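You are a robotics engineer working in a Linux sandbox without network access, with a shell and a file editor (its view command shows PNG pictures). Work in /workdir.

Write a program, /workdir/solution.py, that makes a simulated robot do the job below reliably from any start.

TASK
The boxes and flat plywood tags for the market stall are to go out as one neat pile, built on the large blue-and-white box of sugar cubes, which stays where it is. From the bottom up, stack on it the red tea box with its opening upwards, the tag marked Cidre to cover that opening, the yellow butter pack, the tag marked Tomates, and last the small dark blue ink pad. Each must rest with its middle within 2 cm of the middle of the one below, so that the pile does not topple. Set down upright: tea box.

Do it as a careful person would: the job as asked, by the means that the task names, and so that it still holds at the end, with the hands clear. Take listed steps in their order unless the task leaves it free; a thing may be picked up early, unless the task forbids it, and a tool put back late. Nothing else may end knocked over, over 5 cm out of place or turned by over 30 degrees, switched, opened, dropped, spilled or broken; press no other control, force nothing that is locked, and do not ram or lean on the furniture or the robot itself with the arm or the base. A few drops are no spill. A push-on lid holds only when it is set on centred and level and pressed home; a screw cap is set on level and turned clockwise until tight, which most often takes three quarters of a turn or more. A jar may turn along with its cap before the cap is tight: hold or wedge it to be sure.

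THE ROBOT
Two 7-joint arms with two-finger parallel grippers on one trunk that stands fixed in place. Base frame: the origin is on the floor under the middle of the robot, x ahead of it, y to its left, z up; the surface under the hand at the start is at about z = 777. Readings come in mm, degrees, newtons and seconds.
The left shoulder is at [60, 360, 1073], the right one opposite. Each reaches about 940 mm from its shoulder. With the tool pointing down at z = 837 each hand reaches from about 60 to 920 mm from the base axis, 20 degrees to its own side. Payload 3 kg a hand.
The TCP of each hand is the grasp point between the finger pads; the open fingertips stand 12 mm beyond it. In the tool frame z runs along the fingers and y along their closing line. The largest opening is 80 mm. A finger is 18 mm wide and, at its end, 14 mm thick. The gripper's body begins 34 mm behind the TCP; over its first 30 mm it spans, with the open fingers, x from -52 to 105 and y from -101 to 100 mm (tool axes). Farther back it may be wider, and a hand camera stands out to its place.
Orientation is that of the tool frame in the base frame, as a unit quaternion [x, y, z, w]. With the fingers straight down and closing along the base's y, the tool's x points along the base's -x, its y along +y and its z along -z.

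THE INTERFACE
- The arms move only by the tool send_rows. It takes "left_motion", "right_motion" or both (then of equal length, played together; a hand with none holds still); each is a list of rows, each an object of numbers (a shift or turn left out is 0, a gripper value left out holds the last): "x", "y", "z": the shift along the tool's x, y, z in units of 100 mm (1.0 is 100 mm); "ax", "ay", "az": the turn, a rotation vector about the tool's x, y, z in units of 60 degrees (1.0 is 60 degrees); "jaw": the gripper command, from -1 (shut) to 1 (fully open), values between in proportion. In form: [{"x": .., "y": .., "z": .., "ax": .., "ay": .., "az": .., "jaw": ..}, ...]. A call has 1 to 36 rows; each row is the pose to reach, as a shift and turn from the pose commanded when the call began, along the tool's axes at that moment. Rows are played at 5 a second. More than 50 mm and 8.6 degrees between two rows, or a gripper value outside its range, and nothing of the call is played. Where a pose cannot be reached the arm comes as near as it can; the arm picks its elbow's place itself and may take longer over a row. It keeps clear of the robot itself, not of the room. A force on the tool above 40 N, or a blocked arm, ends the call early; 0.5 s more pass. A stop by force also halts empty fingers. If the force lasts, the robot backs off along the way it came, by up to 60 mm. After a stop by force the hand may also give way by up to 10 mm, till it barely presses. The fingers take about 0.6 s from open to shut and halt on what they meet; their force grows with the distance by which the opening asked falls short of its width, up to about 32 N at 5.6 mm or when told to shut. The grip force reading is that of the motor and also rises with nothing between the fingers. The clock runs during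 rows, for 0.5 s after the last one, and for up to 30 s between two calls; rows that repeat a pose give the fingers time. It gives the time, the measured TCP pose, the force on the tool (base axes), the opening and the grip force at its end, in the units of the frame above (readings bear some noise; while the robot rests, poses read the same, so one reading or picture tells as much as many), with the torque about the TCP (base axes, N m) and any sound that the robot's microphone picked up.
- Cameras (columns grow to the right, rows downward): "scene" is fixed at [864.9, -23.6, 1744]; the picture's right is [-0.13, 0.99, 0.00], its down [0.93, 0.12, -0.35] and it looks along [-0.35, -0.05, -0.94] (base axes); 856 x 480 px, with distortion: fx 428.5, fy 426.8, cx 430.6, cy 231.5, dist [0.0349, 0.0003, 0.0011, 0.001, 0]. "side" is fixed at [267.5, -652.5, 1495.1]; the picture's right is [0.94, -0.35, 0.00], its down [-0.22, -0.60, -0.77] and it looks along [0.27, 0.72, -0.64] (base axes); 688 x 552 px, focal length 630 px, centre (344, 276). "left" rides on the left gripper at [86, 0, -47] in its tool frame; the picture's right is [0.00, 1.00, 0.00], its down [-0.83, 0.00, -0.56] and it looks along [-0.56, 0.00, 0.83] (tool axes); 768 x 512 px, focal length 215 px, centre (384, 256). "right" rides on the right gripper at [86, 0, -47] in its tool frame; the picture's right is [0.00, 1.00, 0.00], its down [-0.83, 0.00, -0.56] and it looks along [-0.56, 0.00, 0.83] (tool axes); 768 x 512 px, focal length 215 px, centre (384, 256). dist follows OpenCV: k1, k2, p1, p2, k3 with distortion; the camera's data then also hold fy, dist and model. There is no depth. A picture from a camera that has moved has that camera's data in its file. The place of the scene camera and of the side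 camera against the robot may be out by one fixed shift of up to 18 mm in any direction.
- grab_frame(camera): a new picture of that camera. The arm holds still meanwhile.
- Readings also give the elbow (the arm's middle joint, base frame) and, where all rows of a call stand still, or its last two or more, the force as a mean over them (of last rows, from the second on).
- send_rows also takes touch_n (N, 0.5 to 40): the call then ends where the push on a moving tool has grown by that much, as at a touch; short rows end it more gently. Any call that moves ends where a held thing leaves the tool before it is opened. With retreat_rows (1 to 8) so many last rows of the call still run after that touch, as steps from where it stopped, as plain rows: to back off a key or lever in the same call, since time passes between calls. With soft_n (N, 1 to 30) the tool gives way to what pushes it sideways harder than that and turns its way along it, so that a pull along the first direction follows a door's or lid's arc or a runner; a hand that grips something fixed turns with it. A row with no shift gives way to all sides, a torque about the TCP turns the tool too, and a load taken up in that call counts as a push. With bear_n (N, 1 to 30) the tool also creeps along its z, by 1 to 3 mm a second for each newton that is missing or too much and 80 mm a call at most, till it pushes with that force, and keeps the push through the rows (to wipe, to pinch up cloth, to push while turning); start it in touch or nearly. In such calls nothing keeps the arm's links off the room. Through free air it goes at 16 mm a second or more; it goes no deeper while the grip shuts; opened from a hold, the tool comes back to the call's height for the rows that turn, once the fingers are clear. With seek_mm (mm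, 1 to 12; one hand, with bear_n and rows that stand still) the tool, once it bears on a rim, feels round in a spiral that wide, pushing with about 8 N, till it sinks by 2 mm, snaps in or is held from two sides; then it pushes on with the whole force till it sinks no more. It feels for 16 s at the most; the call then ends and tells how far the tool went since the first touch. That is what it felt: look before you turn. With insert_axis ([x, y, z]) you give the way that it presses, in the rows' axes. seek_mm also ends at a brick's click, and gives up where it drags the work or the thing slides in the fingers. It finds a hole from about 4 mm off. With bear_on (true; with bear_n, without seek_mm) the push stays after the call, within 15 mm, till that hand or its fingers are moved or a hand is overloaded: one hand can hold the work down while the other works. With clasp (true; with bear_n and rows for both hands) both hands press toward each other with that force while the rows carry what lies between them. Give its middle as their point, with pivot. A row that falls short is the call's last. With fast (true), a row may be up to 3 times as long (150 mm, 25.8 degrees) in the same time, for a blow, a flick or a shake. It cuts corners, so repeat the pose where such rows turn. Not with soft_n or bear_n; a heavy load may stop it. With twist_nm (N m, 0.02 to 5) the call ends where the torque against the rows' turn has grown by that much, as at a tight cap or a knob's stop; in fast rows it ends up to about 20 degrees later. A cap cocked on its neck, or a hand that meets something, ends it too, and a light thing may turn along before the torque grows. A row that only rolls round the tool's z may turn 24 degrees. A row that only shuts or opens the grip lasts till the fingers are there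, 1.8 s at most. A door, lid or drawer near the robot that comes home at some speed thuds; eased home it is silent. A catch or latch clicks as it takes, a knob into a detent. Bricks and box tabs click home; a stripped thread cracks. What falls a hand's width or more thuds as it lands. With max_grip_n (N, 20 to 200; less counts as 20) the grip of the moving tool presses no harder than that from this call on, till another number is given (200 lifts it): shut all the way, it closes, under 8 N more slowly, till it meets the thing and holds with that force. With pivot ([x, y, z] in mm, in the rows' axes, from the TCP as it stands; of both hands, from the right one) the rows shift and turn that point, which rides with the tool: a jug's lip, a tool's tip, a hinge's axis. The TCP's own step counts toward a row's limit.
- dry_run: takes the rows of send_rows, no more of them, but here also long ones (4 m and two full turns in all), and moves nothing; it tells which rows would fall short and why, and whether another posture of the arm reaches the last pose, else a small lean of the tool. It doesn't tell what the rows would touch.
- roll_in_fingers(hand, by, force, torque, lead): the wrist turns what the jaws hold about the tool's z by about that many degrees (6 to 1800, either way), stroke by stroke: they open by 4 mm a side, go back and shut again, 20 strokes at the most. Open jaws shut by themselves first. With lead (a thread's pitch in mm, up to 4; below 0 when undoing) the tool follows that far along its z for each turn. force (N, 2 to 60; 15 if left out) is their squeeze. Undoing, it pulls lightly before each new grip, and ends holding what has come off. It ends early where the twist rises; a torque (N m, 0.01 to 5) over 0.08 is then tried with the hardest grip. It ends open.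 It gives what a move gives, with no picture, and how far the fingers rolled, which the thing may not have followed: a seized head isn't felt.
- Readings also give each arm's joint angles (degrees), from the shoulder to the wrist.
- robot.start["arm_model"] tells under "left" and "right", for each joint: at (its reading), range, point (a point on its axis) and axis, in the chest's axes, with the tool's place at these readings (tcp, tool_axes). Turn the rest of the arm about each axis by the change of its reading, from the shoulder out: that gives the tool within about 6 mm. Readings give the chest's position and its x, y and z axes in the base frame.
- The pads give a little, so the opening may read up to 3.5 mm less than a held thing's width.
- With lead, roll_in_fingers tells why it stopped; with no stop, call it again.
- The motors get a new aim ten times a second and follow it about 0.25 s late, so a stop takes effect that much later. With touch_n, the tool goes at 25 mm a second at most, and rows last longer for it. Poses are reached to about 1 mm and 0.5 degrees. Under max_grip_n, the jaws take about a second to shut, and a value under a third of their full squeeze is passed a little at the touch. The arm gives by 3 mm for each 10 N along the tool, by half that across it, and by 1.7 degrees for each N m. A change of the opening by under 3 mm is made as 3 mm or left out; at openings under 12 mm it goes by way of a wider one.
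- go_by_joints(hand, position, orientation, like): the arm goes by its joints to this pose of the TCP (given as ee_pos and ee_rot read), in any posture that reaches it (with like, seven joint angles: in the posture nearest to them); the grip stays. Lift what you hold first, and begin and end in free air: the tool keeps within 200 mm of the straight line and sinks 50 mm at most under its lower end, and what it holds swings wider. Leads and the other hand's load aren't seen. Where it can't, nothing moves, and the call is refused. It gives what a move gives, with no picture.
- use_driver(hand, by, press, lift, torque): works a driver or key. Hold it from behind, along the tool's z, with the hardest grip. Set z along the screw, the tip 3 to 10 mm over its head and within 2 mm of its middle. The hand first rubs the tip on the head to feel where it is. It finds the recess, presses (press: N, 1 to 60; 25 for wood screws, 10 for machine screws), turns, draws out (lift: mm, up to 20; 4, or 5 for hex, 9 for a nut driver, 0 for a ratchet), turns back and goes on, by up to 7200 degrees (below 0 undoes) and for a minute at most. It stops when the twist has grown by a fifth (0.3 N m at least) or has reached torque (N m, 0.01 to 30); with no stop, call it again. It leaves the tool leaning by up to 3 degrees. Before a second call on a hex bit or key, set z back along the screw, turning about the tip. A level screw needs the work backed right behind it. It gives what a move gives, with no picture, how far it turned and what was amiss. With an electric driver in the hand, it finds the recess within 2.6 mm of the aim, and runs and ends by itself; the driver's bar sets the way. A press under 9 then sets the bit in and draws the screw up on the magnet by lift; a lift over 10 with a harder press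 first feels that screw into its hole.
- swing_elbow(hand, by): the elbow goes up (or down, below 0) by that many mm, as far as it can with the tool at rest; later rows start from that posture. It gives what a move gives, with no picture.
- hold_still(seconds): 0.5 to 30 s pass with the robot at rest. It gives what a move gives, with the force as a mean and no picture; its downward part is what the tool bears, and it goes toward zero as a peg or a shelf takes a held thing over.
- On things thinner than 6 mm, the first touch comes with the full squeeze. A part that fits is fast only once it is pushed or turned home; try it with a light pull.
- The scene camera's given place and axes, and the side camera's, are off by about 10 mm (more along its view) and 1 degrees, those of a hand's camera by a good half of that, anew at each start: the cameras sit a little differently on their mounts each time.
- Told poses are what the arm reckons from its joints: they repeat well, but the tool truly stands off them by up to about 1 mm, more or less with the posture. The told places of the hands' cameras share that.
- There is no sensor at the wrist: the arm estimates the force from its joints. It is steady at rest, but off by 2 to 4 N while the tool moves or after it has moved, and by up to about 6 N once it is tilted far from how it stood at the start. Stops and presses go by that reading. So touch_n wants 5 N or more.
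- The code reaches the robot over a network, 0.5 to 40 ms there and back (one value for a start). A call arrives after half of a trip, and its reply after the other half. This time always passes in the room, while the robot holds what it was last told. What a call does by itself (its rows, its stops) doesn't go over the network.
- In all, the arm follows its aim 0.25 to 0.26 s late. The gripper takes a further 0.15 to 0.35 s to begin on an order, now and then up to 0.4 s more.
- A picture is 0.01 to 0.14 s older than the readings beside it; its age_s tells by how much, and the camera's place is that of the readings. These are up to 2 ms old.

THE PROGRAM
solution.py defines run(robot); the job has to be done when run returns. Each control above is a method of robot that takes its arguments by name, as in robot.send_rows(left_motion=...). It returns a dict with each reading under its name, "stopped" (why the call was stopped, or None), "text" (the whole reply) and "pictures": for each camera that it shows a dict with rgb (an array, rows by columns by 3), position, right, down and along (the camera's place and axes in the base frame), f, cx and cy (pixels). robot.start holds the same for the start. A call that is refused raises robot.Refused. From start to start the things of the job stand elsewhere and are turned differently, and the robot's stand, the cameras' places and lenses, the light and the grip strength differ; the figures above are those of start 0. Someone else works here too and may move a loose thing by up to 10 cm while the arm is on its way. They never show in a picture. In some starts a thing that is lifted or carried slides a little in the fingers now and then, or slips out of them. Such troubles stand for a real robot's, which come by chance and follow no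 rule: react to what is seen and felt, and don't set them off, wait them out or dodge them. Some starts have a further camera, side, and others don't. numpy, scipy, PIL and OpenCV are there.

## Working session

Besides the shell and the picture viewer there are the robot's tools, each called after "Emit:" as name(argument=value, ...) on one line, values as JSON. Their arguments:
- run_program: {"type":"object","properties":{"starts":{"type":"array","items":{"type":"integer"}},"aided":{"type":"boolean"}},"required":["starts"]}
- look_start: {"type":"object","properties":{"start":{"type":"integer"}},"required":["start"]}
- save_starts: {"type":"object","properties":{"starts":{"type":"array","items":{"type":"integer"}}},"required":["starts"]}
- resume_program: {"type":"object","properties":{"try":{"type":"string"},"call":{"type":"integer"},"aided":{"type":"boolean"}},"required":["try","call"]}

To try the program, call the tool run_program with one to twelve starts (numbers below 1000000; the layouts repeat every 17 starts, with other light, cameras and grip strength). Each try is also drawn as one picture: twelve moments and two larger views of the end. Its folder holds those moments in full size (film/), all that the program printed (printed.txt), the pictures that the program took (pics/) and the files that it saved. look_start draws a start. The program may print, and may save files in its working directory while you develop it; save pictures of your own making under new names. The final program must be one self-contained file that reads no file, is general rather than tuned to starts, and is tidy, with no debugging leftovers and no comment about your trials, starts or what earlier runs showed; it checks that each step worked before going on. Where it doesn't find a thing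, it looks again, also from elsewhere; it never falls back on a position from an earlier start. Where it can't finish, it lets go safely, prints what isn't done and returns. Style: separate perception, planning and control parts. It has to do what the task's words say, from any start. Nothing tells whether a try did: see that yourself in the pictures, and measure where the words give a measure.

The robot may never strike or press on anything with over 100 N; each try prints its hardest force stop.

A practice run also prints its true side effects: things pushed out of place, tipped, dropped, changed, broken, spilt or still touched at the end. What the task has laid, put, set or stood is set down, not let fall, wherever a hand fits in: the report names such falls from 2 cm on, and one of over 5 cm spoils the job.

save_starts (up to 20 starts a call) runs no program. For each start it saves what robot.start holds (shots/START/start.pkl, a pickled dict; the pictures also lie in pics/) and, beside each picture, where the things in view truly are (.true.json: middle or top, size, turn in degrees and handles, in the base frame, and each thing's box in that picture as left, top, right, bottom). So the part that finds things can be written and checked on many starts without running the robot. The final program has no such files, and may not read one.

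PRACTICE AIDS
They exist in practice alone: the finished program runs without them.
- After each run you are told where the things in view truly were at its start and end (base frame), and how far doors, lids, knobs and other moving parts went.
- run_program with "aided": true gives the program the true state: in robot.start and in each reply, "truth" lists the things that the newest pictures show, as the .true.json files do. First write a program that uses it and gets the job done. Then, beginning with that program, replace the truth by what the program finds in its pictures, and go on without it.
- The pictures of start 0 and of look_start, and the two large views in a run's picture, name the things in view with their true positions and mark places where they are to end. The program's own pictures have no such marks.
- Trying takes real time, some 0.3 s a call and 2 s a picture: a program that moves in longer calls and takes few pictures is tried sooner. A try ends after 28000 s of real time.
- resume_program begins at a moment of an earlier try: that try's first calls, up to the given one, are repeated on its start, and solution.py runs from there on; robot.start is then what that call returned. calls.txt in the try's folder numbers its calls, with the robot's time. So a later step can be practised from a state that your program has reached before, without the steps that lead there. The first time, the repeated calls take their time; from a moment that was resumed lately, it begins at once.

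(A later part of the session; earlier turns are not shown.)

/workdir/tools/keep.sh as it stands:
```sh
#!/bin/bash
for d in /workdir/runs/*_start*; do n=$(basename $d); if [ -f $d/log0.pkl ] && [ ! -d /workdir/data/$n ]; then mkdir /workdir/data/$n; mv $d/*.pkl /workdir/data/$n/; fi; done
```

Emit:
run_program(starts=[39,46,37,21,24,25,26,27,28,30], aided=true)

```text
start 39: the program ran to its end; ended at 235 s after 171 calls; force stops 0; side effects: none; picture: runs/008_start39/film.png
truly, at the start (base frame, mm): tea box middle [880.0, -11.0, 823.0], turned -46.0 degrees; sugar box middle [703.0, -43.0, 811.0], turned -15.0 degrees; plywood crate tag middle [464.0, -10.0, 786.0], turned -46.0 degrees; butter pack middle [473.0, -276.0, 804.0], turned -46.0 degrees; plywood crate tag middle [533.0, 32.0, 786.0], turned -46.0 degrees; ink pad middle [466.0, -130.0, 791.0], turned -46.0 degrees; ashtray middle [734.0, -427.0, 828.0], turned -46.0 degrees; clothes peg middle [735.0, 163.0, 789.0], turned 29.0 degrees; clothes peg jaw middle [739.0, 155.0, 789.0], turned to -0.0 degrees (shut 0.0, open 17.0); clothes peg jaw middle [706.0, 208.0, 789.0], turned to -0.0 degrees (shut 0.0, open 17.0); clothes peg middle [715.0, 211.0, 789.0], turned -66.0 degrees; clothes peg jaw middle [709.0, 269.0, 789.0], turned to -0.0 degrees (shut 0.0, open 17.0); clothes peg middle [713.0, 277.0, 789.0], turned -16.0 degrees; clothes peg jaw middle [779.0, 254.0, 789.0], turned to -0.0 degrees (shut 0.0, open 17.0); date stamp middle [817.0, -154.0, 820.0], turned -46.0 degrees; clothes peg middle [785.0, 261.0, 789.0], turned -36.0 degrees
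truly, at the end (base frame, mm): tea box middle [703.0, -43.0, 877.0], turned -15.0 degrees; sugar box middle [703.0, -43.0, 811.0], turned -15.0 degrees; plywood crate tag middle [704.0, -43.0, 918.0], turned -15.0 degrees; butter pack middle [705.0, -43.0, 939.0], turned -15.0 degrees; plywood crate tag middle [704.0, -43.0, 960.0], turned -15.0 degrees; ink pad middle [704.0, -43.0, 969.0], turned -15.0 degrees; date stamp middle [817.0, -154.0, 820.0], turned -46.0 degrees; clothes peg jaw middle [739.0, 155.0, 789.0], turned to -0.0 degrees (shut 0.0, open 17.0); clothes peg middle [735.0, 163.0, 789.0], turned 29.0 degrees; clothes peg jaw middle [706.0, 208.0, 789.0], turned to -0.0 degrees (shut 0.0, open 17.0); clothes peg middle [715.0, 211.0, 789.0], turned -66.0 degrees; clothes peg jaw middle [779.0, 254.0, 789.0], turned to -0.0 degrees (shut 0.0, open 17.0); clothes peg jaw middle [709.0, 269.0, 789.0], turned to -0.0 degrees (shut 0.0, open 17.0); clothes peg middle [785.0, 261.0, 789.0], turned -36.0 degrees; clothes peg middle [713.0, 277.0, 789.0], turned -16.0 degrees
truly, parts that move: clothes peg jaw turns from 0 (shut) to 17 (open) degrees: -0 at the start, -0 to -0 on the way, -0 at the end; clothes peg jaw turns from 0 (shut) to 17 (open) degrees: -0 at the start, -0 to -0 on the way, -0 at the end; clothes peg jaw turns from 0 (shut) to 17 (open) degrees: -0 at the start, -0 to -0 on the way, -0 at the end; clothes peg jaw turns from 0 (shut) to 17 (open) degrees: -0 at the start, -0 to -0 on the way, -0 at the end; brown door handle turns from 0 (shut) to 35 (open) degrees: -0 at the start, -0 to -0 on the way, -0 at the end; brown door turns from 0 (shut) to 92 (open) degrees: 0 at the start, 0 to 0 on the way, 0 at the end

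start 46: the program ran to its end; ended at 410 s after 260 calls; force stops 0; side effects: ink pad tipped; ink pad on the floor; crate tag was dropped, not set down; picture: runs/008_start46/film.png
truly, at the start (base frame, mm): tea box middle [574.0, 822.0, 827.0], turned 6.0 degrees; sugar box middle [537.0, 370.0, 815.0], turned -7.0 degrees; plywood crate tag middle [271.0, 221.0, 789.0], turned 6.0 degrees; butter pack middle [574.0, 233.0, 808.0], turned 6.0 degrees; plywood crate tag middle [334.0, 493.0, 789.0], turned 6.0 degrees; ink pad middle [246.0, 299.0, 795.0], turned 6.0 degrees; clothes peg jaw middle [370.0, 631.0, 793.0], turned to -0.0 degrees (shut 0.0, open 17.0); clothes peg middle [361.0, 633.0, 793.0], turned 80.0 degrees; clothes peg jaw middle [308.0, 639.0, 793.0], turned to -0.0 degrees (shut 0.0, open 17.0); clothes peg middle [311.0, 648.0, 793.0], turned -15.0 degrees; clothes peg jaw middle [262.0, 679.0, 793.0], turned to -0.0 degrees (shut 0.0, open 17.0); clothes peg jaw middle [317.0, 725.0, 793.0], turned to -0.0 degrees (shut 0.0, open 17.0); clothes peg middle [258.0, 687.0, 793.0], turned 36.0 degrees; clothes peg middle [315.0, 734.0, 793.0], turned 15.0 degrees; date stamp middle [660.0, 500.0, 824.0], turned 6.0 degrees
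truly, at the end (base frame, mm): 
truly, parts that move: clothes peg jaw turns from 0 (shut) to 17 (open) degrees: -0 at the start, -0 to -0 on the way, -0 at the end; clothes peg jaw turns from 0 (shut) to 17 (open) degrees: -0 at the start, -0 to -0 on the way, -0 at the end; clothes peg jaw turns from 0 (shut) to 17 (open) degrees: -0 at the start, -0 to -0 on the way, -0 at the end; clothes peg jaw turns from 0 (shut) to 17 (open) degrees: -0 at the start, -0 to -0 on the way, -0 at the end; sink light switch turns from 0 (shut) to 50 (open) degrees: -0 at the start, -0 to -0 on the way, -0 at the end; brown door handle turns from 0 (shut) to 35 (open) degrees: -0 at the start, -0 to -0 on the way, -0 at the end; clothes peg jaw turns from 0 (shut) to 17 (open) degrees: -0 at the start, -0 to -0 on the way, -0 at the end

start 37: the program ran to its end; ended at 229 s after 153 calls; force stops 0; side effects: none; picture: runs/008_start37/film.png
truly, at the start (base frame, mm): tea box middle [801.0, -101.0, 810.0], turned -47.0 degrees; sugar box middle [499.0, -184.0, 798.0], turned 68.0 degrees; plywood crate tag middle [437.0, -42.0, 772.0], turned -47.0 degrees; butter pack middle [636.0, -398.0, 791.0], turned -47.0 degrees; plywood crate tag middle [583.0, -23.0, 772.0], turned -47.0 degrees; ink pad middle [382.0, -298.0, 778.0], turned -47.0 degrees; brown door handle middle [567.0, -761.0, 1043.0], turned to -0.0 degrees (shut 0.0, open 35.0); ashtray middle [720.0, -530.0, 815.0], turned -47.0 degrees; date stamp middle [775.0, -334.0, 807.0], turned -47.0 degrees
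truly, at the end (base frame, mm): tea box middle [499.0, -183.0, 864.0], turned 68.0 degrees; sugar box middle [499.0, -184.0, 798.0], turned 68.0 degrees; plywood crate tag middle [499.0, -183.0, 904.0], turned -112.0 degrees; butter pack middle [499.0, -183.0, 926.0], turned 68.0 degrees; plywood crate tag middle [499.0, -184.0, 947.0], turned -112.0 degrees; ink pad middle [500.0, -184.0, 955.0], turned 68.0 degrees; clothes peg jaw middle [700.0, -24.0, 776.0], turned to -0.0 degrees (shut 0.0, open 17.0); clothes peg middle [697.0, -16.0, 776.0], turned 28.0 degrees; clothes peg jaw middle [668.0, 29.0, 776.0], turned to -0.0 degrees (shut 0.0, open 17.0); clothes peg middle [677.0, 32.0, 776.0], turned -67.0 degrees; date stamp middle [775.0, -334.0, 807.0], turned -47.0 degrees; clothes peg jaw middle [672.0, 90.0, 776.0], turned to -0.0 degrees (shut 0.0, open 17.0); clothes peg middle [675.0, 98.0, 776.0], turned -17.0 degrees; clothes peg jaw middle [741.0, 74.0, 776.0], turned to -0.0 degrees (shut 0.0, open 17.0); clothes peg middle [747.0, 81.0, 776.0], turned -37.0 degrees
truly, parts that move: brown door handle turns from 0 (shut) to 35 (open) degrees: -0 at the start, -0 to -0 on the way, -0 at the end; clothes peg jaw turns from 0 (shut) to 17 (open) degrees: -0 at the start, -0 to -0 on the way, -0 at the end; clothes peg jaw turns from 0 (shut) to 17 (open) degrees: -0 at the start, -0 to -0 on the way, -0 at the end; clothes peg jaw turns from 0 (shut) to 17 (open) degrees: -0 at the start, -0 to -0 on the way, -0 at the end; clothes peg jaw turns from 0 (shut) to 17 (open) degrees: -0 at the start, -0 to -0 on the way, -0 at the end; brown door turns from 0 (shut) to 92 (open) degrees: 0 at the start, 0 to 0 on the way, 0 at the end; clothes peg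 jaw turns from 0 (shut) to 17 (open) degrees: -0 at the start, -0 to -0 on the way, -0 at the end

start 21: the program crashed; ended at 25 s after 15 calls; force stops 0; side effects: none; picture: runs/008_start21/film.png
truly, at the start (base frame, mm): tea box middle [630.0, 1026.0, 825.0], turned 5.0 degrees; sugar box middle [574.0, 597.0, 813.0], turned 106.0 degrees; plywood crate tag middle [344.0, 479.0, 787.0], turned 5.0 degrees; butter pack middle [474.0, 386.0, 806.0], turned 5.0 degrees; plywood crate tag middle [377.0, 652.0, 787.0], turned 5.0 degrees; ink pad middle [346.0, 382.0, 793.0], turned 5.0 degrees; clothes peg middle [341.0, 892.0, 791.0], turned 35.0 degrees; clothes peg jaw middle [345.0, 884.0, 791.0], turned to -0.0 degrees (shut 0.0, open 17.0); clothes peg jaw middle [390.0, 843.0, 791.0], turned to -0.0 degrees (shut 0.0, open 17.0); clothes peg middle [393.0, 851.0, 791.0], turned -15.0 degrees; clothes peg jaw middle [401.0, 928.0, 791.0], turned to -0.0 degrees (shut 0.0, open 17.0); clothes peg middle [399.0, 937.0, 791.0], turned 15.0 degrees; clothes peg middle [443.0, 837.0, 791.0], turned 80.0 degrees
truly, at the end (base frame, mm): tea box middle [630.0, 1026.0, 825.0], turned 5.0 degrees; sugar box middle [574.0, 597.0, 813.0], turned 106.0 degrees; plywood crate tag middle [344.0, 479.0, 787.0], turned 5.0 degrees; butter pack middle [474.0, 386.0, 806.0], turned 5.0 degrees; plywood crate tag middle [377.0, 652.0, 787.0], turned 5.0 degrees; ink pad middle [346.0, 382.0, 793.0], turned 5.0 degrees
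truly, parts that move: clothes peg jaw turns from 0 (shut) to 17 (open) degrees: -0 at the start, -0 to -0 on the way, -0 at the end; clothes peg jaw turns from 0 (shut) to 17 (open) degrees: -0 at the start, -0 to -0 on the way, -0 at the end; clothes peg jaw turns from 0 (shut) to 17 (open) degrees: -0 at the start, -0 to -0 on the way, -0 at the end; clothes peg jaw turns from 0 (shut) to 17 (open) degrees: -0 at the start, -0 to -0 on the way, -0 at the end; sink light switch turns from 0 (shut) to 50 (open) degrees: -0 at the start, -0 to -0 on the way, -0 at the end
                                                                                                                                                                                                                                                                                                                                                                                                                                                                                                                                                                                                                                                                                                                                                                                                                                                                                                                                                                                                                                                                                                                                                                                                                                                                   
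Traceback (most recent call last):
  File "solution.py", line 931, in run
    try: Job(Spy(robot)).run()
         ~~~~~~~~~~~~~~~~~~~^^
  File "solution.py", line 919, in run
    s.survey(); names=list(PILE[1:])
    ~~~~~~~~^^
  File "solution.py", line 872, in survey
    s.travel(arm,r.within(tool_pose(transform(level_pose(c,b),np.array([ahead,aside,h])),b+yaw,lean),20))
    ~~~~~~~~^^^^^^^^^^^^^^^^^^^^^^^^^^^^^^^^^^^^^^^^^^^^^^^^^^^^^^^^^^^^^^^^^^^^^^^^^^^^^^^^^^^^^^^^^^^^^
  File "solution.py", line 860, in travel
    arm.move(plan_route(arm.reach,arm.aim,goal,s.scene.obstacles(but),s.z+(100 if load is None else 30),load),step,opening)
    ~~~~~~~~^^^^^^^^^^^^^^^^^^^^^^^^^^^^^^^^^^^^^^^^^^^^^^^^^^^^^^^^^^^^^^^^^^^^^^^^^^^^^^^^^^^^^^^^^^^^^^^^^^^^^^^^^^^^^^^
  File "solution.py", line 775, in move
    stop = self._play(interpolate(self.aim, waypoints, step), opening, **options)
  File "solution.py", line 760, in _play
    raise Setback(f"the {self.side} hand fell short by {distance:.0f} mm")
<run_path>.Setback: the right hand fell short by 5 mm

start 24: the program ran to its end; ended at 248 s after 166 calls; force stops 0; side effects: none; picture: runs/008_start24/film.png
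truly, at the start (base frame, mm): tea box middle [875.0, 115.0, 808.0], turned -40.0 degrees; sugar box middle [714.0, -79.0, 796.0], turned -34.0 degrees; plywood crate tag middle [665.0, 168.0, 770.0], turned -40.0 degrees; butter pack middle [700.0, -253.0, 789.0], turned -40.0 degrees; plywood crate tag middle [552.0, 211.0, 770.0], turned -40.0 degrees; ink pad middle [576.0, -132.0, 776.0], turned -40.0 degrees; brown door handle middle [654.0, -615.0, 1041.0], turned to -0.0 degrees (shut 0.0, open 35.0); clothes peg jaw middle [733.0, 262.0, 774.0], turned to -0.0 degrees (shut 0.0, open 17.0); clothes peg jaw middle [731.0, 323.0, 774.0], turned to -0.0 degrees (shut 0.0, open 17.0); clothes peg middle [742.0, 266.0, 774.0], turned -60.0 degrees; clothes peg middle [733.0, 332.0, 774.0], turned -10.0 degrees; ashtray middle [780.0, -369.0, 813.0], turned -40.0 degrees; clothes peg middle [767.0, 221.0, 774.0], turned 35.0 degrees; clothes peg jaw middle [772.0, 213.0, 774.0], turned to -0.0 degrees (shut 0.0, open 17.0); clothes peg jaw middle [801.0, 316.0, 774.0], turned to -0.0 degrees (shut 0.0, open 17.0); clothes peg middle [806.0, 323.0, 774.0], turned -30.0 degrees
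truly, at the end (base frame, mm): tea box middle [714.0, -79.0, 862.0], turned -34.0 degrees; sugar box middle [714.0, -79.0, 796.0], turned -34.0 degrees; plywood crate tag middle [714.0, -79.0, 902.0], turned -34.0 degrees; butter pack middle [715.0, -78.0, 924.0], turned -34.0 degrees; plywood crate tag middle [713.0, -76.0, 945.0], turned -34.0 degrees; ink pad middle [712.0, -76.0, 954.0], turned -34.0 degrees; date stamp middle [881.0, -86.0, 805.0], turned -40.0 degrees; ashtray middle [780.0, -369.0, 813.0], turned -40.0 degrees; clothes peg jaw middle [772.0, 213.0, 774.0], turned to -0.0 degrees (shut 0.0, open 17.0); clothes peg middle [767.0, 221.0, 774.0], turned 35.0 degrees; clothes peg jaw middle [733.0, 262.0, 774.0], turned to -0.0 degrees (shut 0.0, open 17.0); clothes peg middle [742.0, 266.0, 774.0], turned -60.0 degrees
truly, parts that move: brown door handle turns from 0 (shut) to 35 (open) degrees: -0 at the start, -0 to -0 on the way, -0 at the end; clothes peg jaw turns from 0 (shut) to 17 (open) degrees: -0 at the start, -0 to -0 on the way, -0 at the end; clothes peg jaw turns from 0 (shut) to 17 (open) degrees: -0 at the start, -0 to -0 on the way, -0 at the end; clothes peg jaw turns from 0 (shut) to 17 (open) degrees: -0 at the start, -0 to -0 on the way, -0 at the end; clothes peg jaw turns from 0 (shut) to 17 (open) degrees: -0 at the start, -0 to -0 on the way, -0 at the end; clothes peg jaw turns from 0 (shut) to 17 (open) degrees: -0 at the start, -0 to -0 on the way, -0 at the end; brown door turns from 0 (shut) to 92 (open) degrees: 0 at the start, 0 to 0 on the way, 0 at the end

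start 25: the program ran to its end; ended at 175 s after 140 calls; force stops 0; side effects: none; picture: runs/008_start25/film.png
truly, at the start (base frame, mm): tea box middle [830.0, -184.0, 809.0], turned -45.0 degrees; sugar box middle [613.0, -199.0, 797.0], turned 41.0 degrees; plywood crate tag middle [592.0, 34.0, 771.0], turned -45.0 degrees; butter pack middle [504.0, -421.0, 790.0], turned -45.0 degrees; plywood crate tag middle [524.0, -86.0, 771.0], turned -45.0 degrees; ink pad middle [301.0, -99.0, 777.0], turned -45.0 degrees; sink light switch middle [696.0, -538.0, 1111.0], turned to -0.0 degrees (shut 0.0, open 50.0); clothes peg jaw middle [660.0, 107.0, 775.0], turned to -0.0 degrees (shut 0.0, open 17.0); clothes peg middle [668.0, 110.0, 775.0], turned -65.0 degrees; clothes peg middle [690.0, 63.0, 775.0], turned 30.0 degrees; clothes peg jaw middle [694.0, 55.0, 775.0], turned to -0.0 degrees (shut 0.0, open 17.0); clothes peg jaw middle [662.0, 168.0, 775.0], turned to -0.0 degrees (shut 0.0, open 17.0); clothes peg middle [665.0, 176.0, 775.0], turned -15.0 degrees; brown door handle middle [550.0, -717.0, 1041.0], turned to -0.0 degrees (shut 0.0, open 35.0); ashtray middle [696.0, -482.0, 814.0], turned -45.0 degrees; clothes peg jaw middle [732.0, 154.0, 775.0], turned to -0.0 degrees (shut 0.0, open 17.0)
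truly, at the end (base frame, mm): tea box middle [613.0, -199.0, 863.0], turned 41.0 degrees; sugar box middle [613.0, -199.0, 797.0], turned 41.0 degrees; plywood crate tag middle [612.0, -199.0, 903.0], turned 41.0 degrees; butter pack middle [612.0, -199.0, 924.0], turned 41.0 degrees; plywood crate tag middle [612.0, -199.0, 946.0], turned 41.0 degrees; ink pad middle [613.0, -199.0, 954.0], turned -139.0 degrees; date stamp middle [777.0, -253.0, 806.0], turned -45.0 degrees; sink light switch middle [696.0, -538.0, 1111.0], turned to -0.0 degrees (shut 0.0, open 50.0); clothes peg jaw middle [694.0, 55.0, 775.0], turned to -0.0 degrees (shut 0.0, open 17.0); clothes peg middle [690.0, 63.0, 775.0], turned 30.0 degrees; ashtray middle [696.0, -482.0, 814.0], turned -45.0 degrees; clothes peg jaw middle [660.0, 107.0, 775.0], turned to -0.0 degrees (shut 0.0, open 17.0); clothes peg middle [668.0, 110.0, 775.0], turned -65.0 degrees; clothes peg jaw middle [662.0, 168.0, 775.0], turned to -0.0 degrees (shut 0.0, open 17.0)
truly, parts that move: sink light switch turns from 0 (shut) to 50 (open) degrees: -0 at the start, -0 to -0 on the way, -0 at the end; clothes peg jaw turns from 0 (shut) to 17 (open) degrees: -0 at the start, -0 to -0 on the way, -0 at the end; clothes peg jaw turns from 0 (shut) to 17 (open) degrees: -0 at the start, -0 to -0 on the way, -0 at the end; clothes peg jaw turns from 0 (shut) to 17 (open) degrees: -0 at the start, -0 to -0 on the way, -0 at the end; brown door handle turns from 0 (shut) to 35 (open) degrees: -0 at the start, -0 to -0 on the way, -0 at the end; clothes peg jaw turns from 0 (shut) to 17 (open) degrees: -0 at the start, -0 to -0 on the way, -0 at the end

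start 26: the program ran to its end; ended at 169 s after 130 calls; force stops 0; side effects: none; picture: runs/008_start26/film.png
truly, at the start (base frame, mm): tea box middle [698.0, 653.0, 825.0], turned -4.0 degrees; sugar box middle [658.0, 318.0, 813.0], turned 44.0 degrees; plywood crate tag middle [410.0, 331.0, 788.0], turned -4.0 degrees; butter pack middle [635.0, 152.0, 806.0], turned -4.0 degrees; plywood crate tag middle [456.0, 468.0, 788.0], turned -4.0 degrees; ink pad middle [446.0, 214.0, 793.0], turned -4.0 degrees; clothes peg jaw middle [480.0, 576.0, 791.0], turned to -0.0 degrees (shut 0.0, open 17.0); clothes peg middle [485.0, 584.0, 791.0], turned -24.0 degrees; clothes peg jaw middle [442.0, 623.0, 791.0], turned to -0.0 degrees (shut 0.0, open 17.0); clothes peg middle [439.0, 631.0, 791.0], turned 26.0 degrees; clothes peg middle [532.0, 561.0, 791.0], turned 71.0 degrees; clothes peg jaw middle [540.0, 558.0, 791.0], turned to -0.0 degrees (shut 0.0, open 17.0); clothes peg jaw middle [503.0, 659.0, 791.0], turned to -0.0 degrees (shut 0.0, open 17.0); clothes peg middle [503.0, 668.0, 791.0], turned 6.0 degrees; brown door handle middle [942.0, -116.0, 1058.0], turned to -0.0 degrees (shut 0.0, open 35.0); ashtray middle [896.0, 157.0, 830.0], turned -4.0 degrees
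truly, at the end (base frame, mm): tea box middle [658.0, 319.0, 879.0], turned 44.0 degrees; sugar box middle [658.0, 318.0, 813.0], turned 44.0 degrees; plywood crate tag middle [658.0, 319.0, 919.0], turned 44.0 degrees; butter pack middle [657.0, 318.0, 941.0], turned 44.0 degrees; plywood crate tag middle [658.0, 319.0, 962.0], turned 45.0 degrees; ink pad middle [658.0, 319.0, 971.0], turned 45.0 degrees; date stamp middle [806.0, 382.0, 822.0], turned -4.0 degrees; clothes peg jaw middle [540.0, 558.0, 791.0], turned to -0.0 degrees (shut 0.0, open 17.0); clothes peg middle [532.0, 561.0, 791.0], turned 71.0 degrees; ashtray middle [896.0, 157.0, 830.0], turned -4.0 degrees; clothes peg jaw middle [480.0, 576.0, 791.0], turned to -0.0 degrees (shut 0.0, open 17.0); clothes peg middle [485.0, 584.0, 791.0], turned -24.0 degrees
truly, parts that move: clothes peg jaw turns from 0 (shut) to 17 (open) degrees: -0 at the start, -0 to -0 on the way, -0 at the end; clothes peg jaw turns from 0 (shut) to 17 (open) degrees: -0 at the start, -0 to -0 on the way, -0 at the end; clothes peg jaw turns from 0 (shut) to 17 (open) degrees: -0 at the start, -0 to -0 on the way, -0 at the end; clothes peg jaw turns from 0 (shut) to 17 (open) degrees: -0 at the start, -0 to -0 on the way, -0 at the end; brown door handle turns from 0 (shut) to 35 (open) degrees: -0 at the start, -0 to -0 on the way, -0 at the end; clothes peg jaw turns from 0 (shut) to 17 (open) degrees: -0 at the start, -0 to -0 on the way, -0 at the end

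start 27: the program ran to its end; ended at 196 s after 153 calls; force stops 0; side effects: none; picture: runs/008_start27/film.png
truly, at the start (base frame, mm): tea box middle [737.0, 637.0, 825.0], turned -3.0 degrees; sugar box middle [488.0, 439.0, 813.0], turned 132.0 degrees; plywood crate tag middle [341.0, 196.0, 787.0], turned -3.0 degrees; butter pack middle [690.0, 284.0, 806.0], turned -3.0 degrees; plywood crate tag middle [534.0, 643.0, 787.0], turned -3.0 degrees; ink pad middle [595.0, 210.0, 793.0], turned -3.0 degrees; clothes peg middle [479.0, 729.0, 791.0], turned 72.0 degrees; clothes peg jaw middle [487.0, 725.0, 791.0], turned to -0.0 degrees (shut 0.0, open 17.0); clothes peg jaw middle [427.0, 743.0, 791.0], turned to -0.0 degrees (shut 0.0, open 17.0); clothes peg middle [431.0, 751.0, 791.0], turned -23.0 degrees; clothes peg jaw middle [388.0, 790.0, 791.0], turned to -0.0 degrees (shut 0.0, open 17.0); clothes peg middle [385.0, 799.0, 791.0], turned 27.0 degrees; clothes peg jaw middle [449.0, 826.0, 791.0], turned to -0.0 degrees (shut 0.0, open 17.0); clothes peg middle [449.0, 835.0, 791.0], turned 7.0 degrees
truly, at the end (base frame, mm): tea box middle [488.0, 439.0, 879.0], turned -48.0 degrees; sugar box middle [488.0, 439.0, 813.0], turned 132.0 degrees; plywood crate tag middle [487.0, 439.0, 919.0], turned -48.0 degrees; butter pack middle [487.0, 440.0, 941.0], turned -48.0 degrees; plywood crate tag middle [488.0, 440.0, 962.0], turned -48.0 degrees; ink pad middle [487.0, 440.0, 971.0], turned -49.0 degrees; date stamp middle [753.0, 551.0, 822.0], turned -3.0 degrees; clothes peg jaw middle [487.0, 725.0, 791.0], turned to -0.0 degrees (shut 0.0, open 17.0); clothes peg middle [479.0, 729.0, 791.0], turned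 72.0 degrees; clothes peg jaw middle [427.0, 743.0, 791.0], turned to -0.0 degrees (shut 0.0, open 17.0); clothes peg middle [431.0, 751.0, 791.0], turned -23.0 degrees; clothes peg jaw middle [388.0, 790.0, 791.0], turned to -0.0 degrees (shut 0.0, open 17.0); clothes peg middle [385.0, 799.0, 791.0], turned 27.0 degrees
truly, parts that move: clothes peg jaw turns from 0 (shut) to 17 (open) degrees: -0 at the start, -0 to -0 on the way, -0 at the end; clothes peg jaw turns from 0 (shut) to 17 (open) degrees: -0 at the start, -0 to -0 on the way, -0 at the end; clothes peg jaw turns from 0 (shut) to 17 (open) degrees: -0 at the start, -0 to -0 on the way, -0 at the end; clothes peg jaw turns from 0 (shut) to 17 (open) degrees: -0 at the start, -0 to -0 on the way, -0 at the end; clothes peg jaw turns from 0 (shut) to 17 (open) degrees: -0 at the start, -0 to -0 on the way, -0 at the end; sink light switch turns from 0 (shut) to 50 (open) degrees: -0 at the start, -0 to -0 on the way, -0 at the end

start 28: the program ran to its end; ended at 148 s after 113 calls; force stops 0; side effects: none; picture: runs/008_start28/film.png
truly, at the start (base frame, mm): tea box middle [727.0, 734.0, 808.0], turned -5.0 degrees; sugar box middle [645.0, 289.0, 796.0], turned 3.0 degrees; plywood crate tag middle [390.0, 216.0, 771.0], turned -5.0 degrees; butter pack middle [543.0, 144.0, 789.0], turned -5.0 degrees; plywood crate tag middle [375.0, 356.0, 771.0], turned -5.0 degrees; ink pad middle [427.0, 132.0, 776.0], turned -5.0 degrees; clothes peg middle [413.0, 657.0, 774.0], turned 25.0 degrees; clothes peg jaw middle [416.0, 649.0, 774.0], turned to -0.0 degrees (shut 0.0, open 17.0); clothes peg middle [478.0, 692.0, 774.0], turned 5.0 degrees; clothes peg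 jaw middle [478.0, 683.0, 774.0], turned to -0.0 degrees (shut 0.0, open 17.0); clothes peg middle [458.0, 608.0, 774.0], turned -25.0 degrees; clothes peg jaw middle [453.0, 600.0, 774.0], turned to -0.0 degrees (shut 0.0, open 17.0); clothes peg middle [504.0, 584.0, 774.0], turned 70.0 degrees; sink light switch middle [896.0, 157.0, 1110.0], turned to -0.0 degrees (shut 0.0, open 50.0); clothes peg jaw middle [513.0, 581.0, 774.0], turned to -0.0 degrees (shut 0.0, open 17.0); brown door handle middle [898.0, -74.0, 1041.0], turned to -0.0 degrees (shut 0.0, open 35.0)
truly, at the end (base frame, mm): tea box middle [645.0, 290.0, 862.0], turned 3.0 degrees; sugar box middle [645.0, 289.0, 796.0], turned 3.0 degrees; plywood crate tag middle [645.0, 291.0, 903.0], turned 3.0 degrees; butter pack middle [646.0, 291.0, 924.0], turned 3.0 degrees; plywood crate tag middle [646.0, 290.0, 945.0], turned 3.0 degrees; ink pad middle [646.0, 290.0, 954.0], turned 2.0 degrees; date stamp middle [773.0, 397.0, 805.0], turned -5.0 degrees; sink light switch middle [896.0, 157.0, 1110.0], turned to -0.0 degrees (shut 0.0, open 50.0); ashtray middle [860.0, 201.0, 813.0], turned -5.0 degrees; clothes peg jaw middle [513.0, 581.0, 774.0], turned to -0.0 degrees (shut 0.0, open 17.0); clothes peg middle [504.0, 584.0, 774.0], turned 70.0 degrees; brown door handle middle [898.0, -74.0, 1041.0], turned to -0.0 degrees (shut 0.0, open 35.0); clothes peg jaw middle [453.0, 600.0, 774.0], turned to -0.0 degrees (shut 0.0, open 17.0); clothes peg middle [458.0, 608.0, 774.0], turned -25.0 degrees
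truly, parts that move: clothes peg jaw turns from 0 (shut) to 17 (open) degrees: -0 at the start, -0 to -0 on the way, -0 at the end; clothes peg jaw turns from 0 (shut) to 17 (open) degrees: -0 at the start, -0 to -0 on the way, -0 at the end; clothes peg jaw turns from 0 (shut) to 17 (open) degrees: -0 at the start, -0 to -0 on the way, -0 at the end; sink light switch turns from 0 (shut) to 50 (open) degrees: -0 at the start, -0 to -0 on the way, -0 at the end; clothes peg jaw turns from 0 (shut) to 17 (open) degrees: -0 at the start, -0 to -0 on the way, -0 at the end; brown door handle turns from 0 (shut) to 35 (open) degrees: -0 at the start, -0 to -0 on the way, -0 at the end; clothes peg jaw turns from 0 (shut) to 17 (open) degrees: -0 at the start, -0 to -0 on the way, -0 at the end

start 30: the program ran to its end; ended at 157 s after 113 calls; force stops 0; side effects: none; picture: runs/008_start30/film.png
truly, at the start (base frame, mm): tea box middle [692.0, 658.0, 813.0], turned -1.0 degrees; sugar box middle [665.0, 521.0, 801.0], turned 173.0 degrees; plywood crate tag middle [370.0, 371.0, 775.0], turned -1.0 degrees; butter pack middle [655.0, 194.0, 794.0], turned -1.0 degrees; plywood crate tag middle [449.0, 451.0, 775.0], turned -1.0 degrees; ink pad middle [294.0, 158.0, 781.0], turned -1.0 degrees; sink light switch middle [861.0, 107.0, 1115.0], turned to -0.0 degrees (shut 0.0, open 50.0); clothes peg jaw middle [439.0, 577.0, 779.0], turned to -0.0 degrees (shut 0.0, open 17.0); clothes peg middle [443.0, 585.0, 779.0], turned -21.0 degrees; clothes peg jaw middle [398.0, 623.0, 779.0], turned to -0.0 degrees (shut 0.0, open 17.0); clothes peg middle [394.0, 631.0, 779.0], turned 29.0 degrees; clothes peg middle [490.0, 566.0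, 779.0], turned 74.0 degrees; clothes peg jaw middle [499.0, 563.0, 779.0], turned to -0.0 degrees (shut 0.0, open 17.0); brown door handle middle [879.0, -123.0, 1045.0], turned to -0.0 degrees (shut 0.0, open 35.0); clothes peg jaw middle [458.0, 661.0, 779.0], turned to -0.0 degrees (shut 0.0, open 17.0); clothes peg middle [457.0, 670.0, 779.0], turned 9.0 degrees
truly, at the end (base frame, mm): tea box middle [666.0, 521.0, 867.0], turned -7.0 degrees; sugar box middle [665.0, 521.0, 801.0], turned 173.0 degrees; plywood crate tag middle [666.0, 521.0, 907.0], turned -7.0 degrees; butter pack middle [666.0, 522.0, 928.0], turned -7.0 degrees; plywood crate tag middle [666.0, 522.0, 950.0], turned -7.0 degrees; ink pad middle [666.0, 521.0, 958.0], turned -7.0 degrees; date stamp middle [772.0, 399.0, 810.0], turned -1.0 degrees; clothes peg jaw middle [499.0, 563.0, 779.0], turned to -0.0 degrees (shut 0.0, open 17.0); clothes peg middle [490.0, 566.0, 779.0], turned 74.0 degrees; clothes peg middle [443.0, 585.0, 779.0], turned -21.0 degrees; clothes peg jaw middle [439.0, 577.0, 779.0], turned to -0.0 degrees (shut 0.0, open 17.0); clothes peg jaw middle [458.0, 661.0, 779.0], turned to -0.0 degrees (shut 0.0, open 17.0); clothes peg middle [457.0, 670.0, 779.0], turned 9.0 degrees; clothes peg jaw middle [398.0, 623.0, 779.0], turned to -0.0 degrees (shut 0.0, open 17.0); clothes peg middle [394.0, 631.0, 779.0], turned 29.0 degrees
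truly, parts that move: sink light switch turns from 0 (shut) to 50 (open) degrees: -0 at the start, -0 to -0 on the way, -0 at the end; clothes peg jaw turns from 0 (shut) to 17 (open) degrees: -0 at the start, -0 to -0 on the way, -0 at the end; clothes peg jaw turns from 0 (shut) to 17 (open) degrees: -0 at the start, -0 to -0 on the way, -0 at the end; clothes peg jaw turns from 0 (shut) to 17 (open) degrees: -0 at the start, -0 to -0 on the way, -0 at the end; brown door handle turns from 0 (shut) to 35 (open) degrees: -0 at the start, -0 to -0 on the way, -0 at the end; clothes peg jaw turns from 0 (shut) to 17 (open) degrees: -0 at the start, -0 to -0 on the way, -0 at the end; clothes peg jaw turns from 0 (shut) to 17 (open) degrees: -0 at the start, -0 to -0 on the way, -0 at the end
```

```bash
cd /workdir && tools/keep.sh; cat > tools/ev.py <<'EOF'
import sys,re,numpy as np
for f in sys.argv[1:]:
    L=open(f+'/printed.txt').read().splitlines(); out=[]; down=None
    for i,l in enumerate(L):
        m=re.match(r'\s+true (.*):(\w+) \[.*\] \S+ tilt (\d+) in tool \[(.*)\]',l)
        if m:
            p=np.array(m[4].split(),float)
            if m[2]=='down': down=p
            if m[2] in('lifted','above') and (np.abs(p-down).max()>3 or int(m[3])>2): out.append(f'slide {m[1]} {m[2]} {(p-down).round(1)} tilt {m[3]}')
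        elif any(k in l for k in('!!','SETBACK','NO PLAN','dry','limit')): out.append(l.strip()[:170])
    print(f[5:],len(out)); [print('   ',o) for o in out[:9]]
EOF
python3 tools/ev.py runs/008*; grep -B6 -A3 -m1 SETBACK runs/008_start46/printed.txt | cut -c1-220; tail -8 runs/008_start21/calls.txt | cut -c1-200 | tail -1; grep '#' runs/008_start21/printed.txt | tail -3 | cut -c1-150
```

```text
008_start21 0
008_start24 7
    !! TARGET MOVED late ink pad [ 576. -132.  776.] [ 618. -172.  776.]
    SETBACK ink pad grip
    slide tea box lifted [12.4 -0.7 26.3] tilt 1
    slide tea box above [12.7 -1.  26.9] tilt 1
    SETBACK tag Cidre stopped in row 10 (left hand): the held thing left the tool; the commanded pose is now the measured one
    SETBACK tag Cidre stopped in row 4 (left hand): the held thing left the tool; the commanded pose is now the measured one
    slide tag Cidre above [-0.3  0.5  3. ] tilt 5
008_start25 2
    SETBACK tea box stopped in row 8 (right hand): the held thing left the tool; the commanded pose is now the measured one
    SETBACK tag Cidre stopped in row 8 (right hand): the held thing left the tool; the commanded pose is now the measured one
008_start26 0
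008_start27 0
008_start28 0
008_start30 0
008_start37 3
    slide tag Tomates above [0.6 0.9 3. ] tilt 4
    SETBACK ink pad stopped in row 3 (right hand): the held thing left the tool; the commanded pose is now the measured one
    SETBACK ink pad stopped in row 3 (right hand): the held thing left the tool; the commanded pose is now the measured one
008_start39 3
    slide tea box above [ 0.3  0.7 17.8] tilt 1
    SETBACK tag Cidre stopped in row 4 (left hand): the held thing left the tool; the commanded pose is now the measured one
    SETBACK ink pad stopped in row 8 (right hand): the held thing left the tool; the commanded pose is now the measured one
008_start46 11
    SETBACK tea box stopped in row 8 (left hand): the held thing left the tool; the commanded pose is now the measured one
    slide tea box lifted [-0.3  0.4 29.9] tilt 0
    SETBACK tea box stopped in row 3 (left hand): the held thing left the tool; the commanded pose is now the measured one
    SETBACK tag Tomates stopped in row 3 (left hand): the held thing left the tool; the commanded pose is now the measured one
    SETBACK tag Tomates stopped in row 13 (left hand): the held thing left the tool; the commanded pose is now the measured one
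    SETBACK tag Tomates grip
    SETBACK tag Tomates grip
    SETBACK tag Tomates grip
    SETBACK tag Tomates grip
  #74 t=124.2 left n=14 [573.5, 822.1, 847.6] F=[0.6, -0.9, -1.7] w=79.6 g=0.1 q=[-33, 41, -11, 93, 10, 47, -42]  
   true tea box:down [574.0, 822.0, 827.0] 6.0 tilt 0 in tool [-0.5 -0.2 20.6]
  #76 t=126.1 left n=2 [573.6, 822.0, 847.4] F=[-0.3, -1.1, -1.3] w=64.4 g=18.7 q=[-33, 41, -11, 93, 10, 47, -42]  
  #77 t=127.5 left n=4 [573.3, 821.6, 877.0] F=[0.2, -0.5, -4.2] w=64.4 g=18.6 q=[-32, 38, -11, 93, 9, 50, -41]  
   true tea box:lifted [574.0, 822.0, 856.0] 6.0 tilt 0 in tool [-0.7  0.3 21. ]
  #79 t=129.5 left n=20 [559.0, 647.0, 878.4] F=[-0.2, 0.4, 0.6] w=49.2 g=0.0 q=[-21, 21, -9, 122, 5, 38, -32] stopped in row 8 (left hand): the held thing left the tool; the commanded pose is now the measured one 
SETBACK tea box stopped in row 8 (left hand): the held thing left the tool; the commanded pose is now the measured one
   true tea box:setback [565.0, 709.0, 827.0] 3.0 tilt 0 in tool [-7.2 61.9 51.4]
  #81 t=130.8 left n=2 [559.0, 646.8, 878.3] F=[1.2, 0.1, -0.6] w=80.0 g=0.1 q=[-21, 21, -9, 122, 5, 38, -32]  
  #82 t=132.2 left n=4 [558.7, 647.1, 948.4] F=[-1.4, -0.1, -2.0] w=80.0 g=0.0 q=[-20, 14, -10, 120, 3, 46, -31]  
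15 24.9 s send_rows
  #12 t=18.1 left n=7 [362.4, 534.6, 1133.5] F=[0.6, 2.8, -0.7] w=80.0 g=0.1 q=[-51, -40, 17, 145, 12, 74, -11]  
  #13 t=21.8 right n=15 [288.4, 185.2, 1075.7] F=[-0.8, 1.2, 0.9] w=80.0 g=0.1 q=[52, 8, 16, 109, -2, 64, 2]  
  #15 t=24.9 right n=9 [247.5, 231.1, 1016.8] F=[-0.3, -1.5, -0.1] w=80.0 g=0.1 q=[64, 16, 9, 106, -3, 58, 68]  
```

```bash
cd /workdir && for s in 46 24 25 37 39; do echo == $s; grep -E 'PLAN|left the tool;.*|:setback |:lifted|:above|PLACED|!!' runs/008_start$s/printed.txt | grep -v '^SETB' | sed -E 's/ q=.*stopped in (row [0-9]+).*/ \1/; s/ F=\[[^]]*\]//; s/ cost [0-9.]+//; s/  +/ /g; s/in tool.*\[(.*)\]/T[\1]/' | awk '/PLAN/{if(bad)printf "%s",buf; buf="";bad=0} {buf=buf $0 "\n"} /row|!!/{bad=1} END{if(bad)printf "%s",buf}' | cut -c1-130; done
```

```text
== 46
PLAN tea box left grip [ 0. 0. 19.] [6. 0.] [-7. 0.] by [ -37. -452. 54.] 80.0
 true tea box:lifted [574.0, 822.0, 856.0] 6.0 tilt 0 T[-0.7 0.3 21. ]
 #79 t=129.5 left n=20 [559.0, 647.0, 878.4] w=49.2 g=0.0 row 8
 true tea box:setback [565.0, 709.0, 827.0] 3.0 tilt 0 T[-7.2 61.9 51.4]
PLAN tea box left grip [ 0. 0. 19.] [3. 0.] [-7. 0.] by [ -28. -339. 54.] 80.0
 true tea box:lifted [565.0, 709.0, 827.0] 2.0 tilt 0 T[ 0.1 -0.1 50. ]
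 #92 t=147.9 left n=17 [563.2, 684.0, 906.5] w=25.2 g=0.1 row 3
 true tea box:setback [565.0, 709.0, 827.0] 3.0 tilt 0 T[-3. 24.9 79.5]
PLAN tag Tomates left grip [ 8. 0. 12.] [ 6. -6.] [-7. -6.] by [ 202. -124. 175.] 80.0
 true tag Tomates:lifted [334.0, 493.0, 819.0] 6.0 tilt 0 T[ 7.1 0.1 13.6]
 #161 t=250.3 left n=14 [372.5, 474.3, 883.0] w=59.2 g=0.1 row 3
 true tag Tomates:setback [355.0, 487.0, 789.0] 9.0 tilt 0 T[ 6.8 13.5 94.8]
PLAN tag Tomates left grip [ 8. -0. 12.] [9. 0.] [-7. 0.] by [ 181. -118. 175.] 80.0
 true tag Tomates:lifted [354.0, 487.0, 819.0] 9.0 tilt 0 T[ 8.5 -0.1 11.8]
 #176 t=273.4 left n=14 [510.7, 389.8, 996.1] w=59.6 g=0.1 row 13
 true tag Tomates:setback [397.0, 451.0, 808.0] 161.0 tilt 169 T[116.9 53.7 187.9]
== 24
PLAN ink pad left grip [-22. 0. 15.] [-40. 24.] [-40. 24.] by [-50. -25. 0.] 74.0
 !! TARGET MOVED late ink pad [ 576. -132. 776.] [ 618. -172. 776.]
 true ink pad:setback [618.0, -172.0, 776.0] -40.0 tilt 0 T[-66. -3. 46.2]
PLAN tag Cidre left grip [-8. 0. 12.] [-40. 6.] [-34. 6.] by [ 49. -247. 132.] 80.0
 true tag Cidre:lifted [664.0, 168.0, 800.0] -40.0 tilt 0 T[-6.5 -0.5 13.6]
 #62 t=100.9 left n=14 [684.5, 36.0, 935.8] w=0.0 g=15.9 row 10
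 true tag Cidre:setback [683.0, 56.0, 770.0] -33.0 tilt 0 T[ 30.4 15. 163. ]
PLAN tag Cidre left grip [-24. 0. 12.] [-33. 6.] [-34. 6.] by [ 31. -135. 132.] 80.0
 true tag Cidre:lifted [683.0, 56.0, 801.0] -33.0 tilt 0 T[-22.7 -0.2 15.1]
 #78 t=120.8 left n=11 [663.3, 68.8, 906.5] w=14.2 g=0.0 row 4
 true tag Cidre:setback [674.0, 65.0, 770.0] -32.0 tilt 0 T[ 3. 2.2 136.4]
== 25
PLAN tea box right grip [-11. -0. 27.] [-45. 8.] [41. 8.] by [-217. -15. 54.] 80.0
 true tea box:lifted [829.0, -184.0, 838.0] -45.0 tilt 0 T[-7.2 -0.4 28.8]
 #31 t=45.3 right n=14 [727.3, -188.2, 928.6] w=50.3 g=0.2 row 8
 true tea box:setback [784.0, -182.0, 809.0] -30.0 tilt 0 T[-37.6 13.7 126.3]
PLAN tag Cidre right grip [ 0. 0. 12.] [-45. 0.] [41. 0.] by [ 21. -233. 132.] 80.0
 true tag Cidre:lifted [591.0, 33.0, 801.0] -45.0 tilt 0 T[-0.5 -1. 11.6]
 #64 t=82.2 right n=14 [599.8, -69.3, 935.3] w=55.8 g=0.2 row 8
 true tag Cidre:setback [598.0, -54.0, 773.0] -13.0 tilt 2 T[ 4.1 14.3 162.3]
== 37
PLAN ink pad right grip [ 7. -0. 9.] [-47. 0.] [68. 0.] by [ 48. 188. 178.] 74.0
 true ink pad:lifted [451.0, -371.0, 808.0] -47.0 tilt 0 T[ 7. -0.1 9.7]
 #119 t=192.9 right n=20 [456.3, -376.4, 886.0] w=51.8 g=0.0 row 3
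 true ink pad:setback [453.0, -369.0, 778.0] -52.0 tilt 0 T[ 7.8 3.1 108. ]
PLAN ink pad right grip [7. 0. 9.] [-52. 0.] [68. 0.] by [ 46. 185. 178.] 74.0
 true ink pad:lifted [453.0, -369.0, 807.0] -52.0 tilt 0 T[7.2 0.2 9.4]
 #132 t=205.1 right n=21 [456.8, -374.4, 879.5] w=46.5 g=0.0 row 3
 true ink pad:setback [453.0, -370.0, 778.0] -50.0 tilt 0 T[ 5.8 0.2 101.5]
== 39
PLAN tag Cidre left grip [-16. -0. 12.] [-46. 0.] [-15. 0.] by [267. -61. 132.] 80.0
 #80 t=124.3 left n=4 [424.2, 31.2, 825.9] w=61.2 g=0.0 row 4
 true tag Cidre:setback [436.0, 20.0, 786.0] -46.0 tilt 0 T[-16.6 0.6 40.2]
PLAN ink pad right grip [0. 0. 9.] [-46. 0.] [-15. 0.] by [237. 87. 178.] 74.0
 true ink pad:lifted [466.0, -130.0, 821.0] -46.0 tilt 0 T[ 0.9 -0.2 8.6]
 #150 t=210.9 right n=16 [542.4, -102.7, 957.2] w=51.5 g=0.0 row 8
 true ink pad:setback [521.0, -117.0, 792.0] -35.0 tilt 0 T[ 8.5 -24.1 165.7]
```

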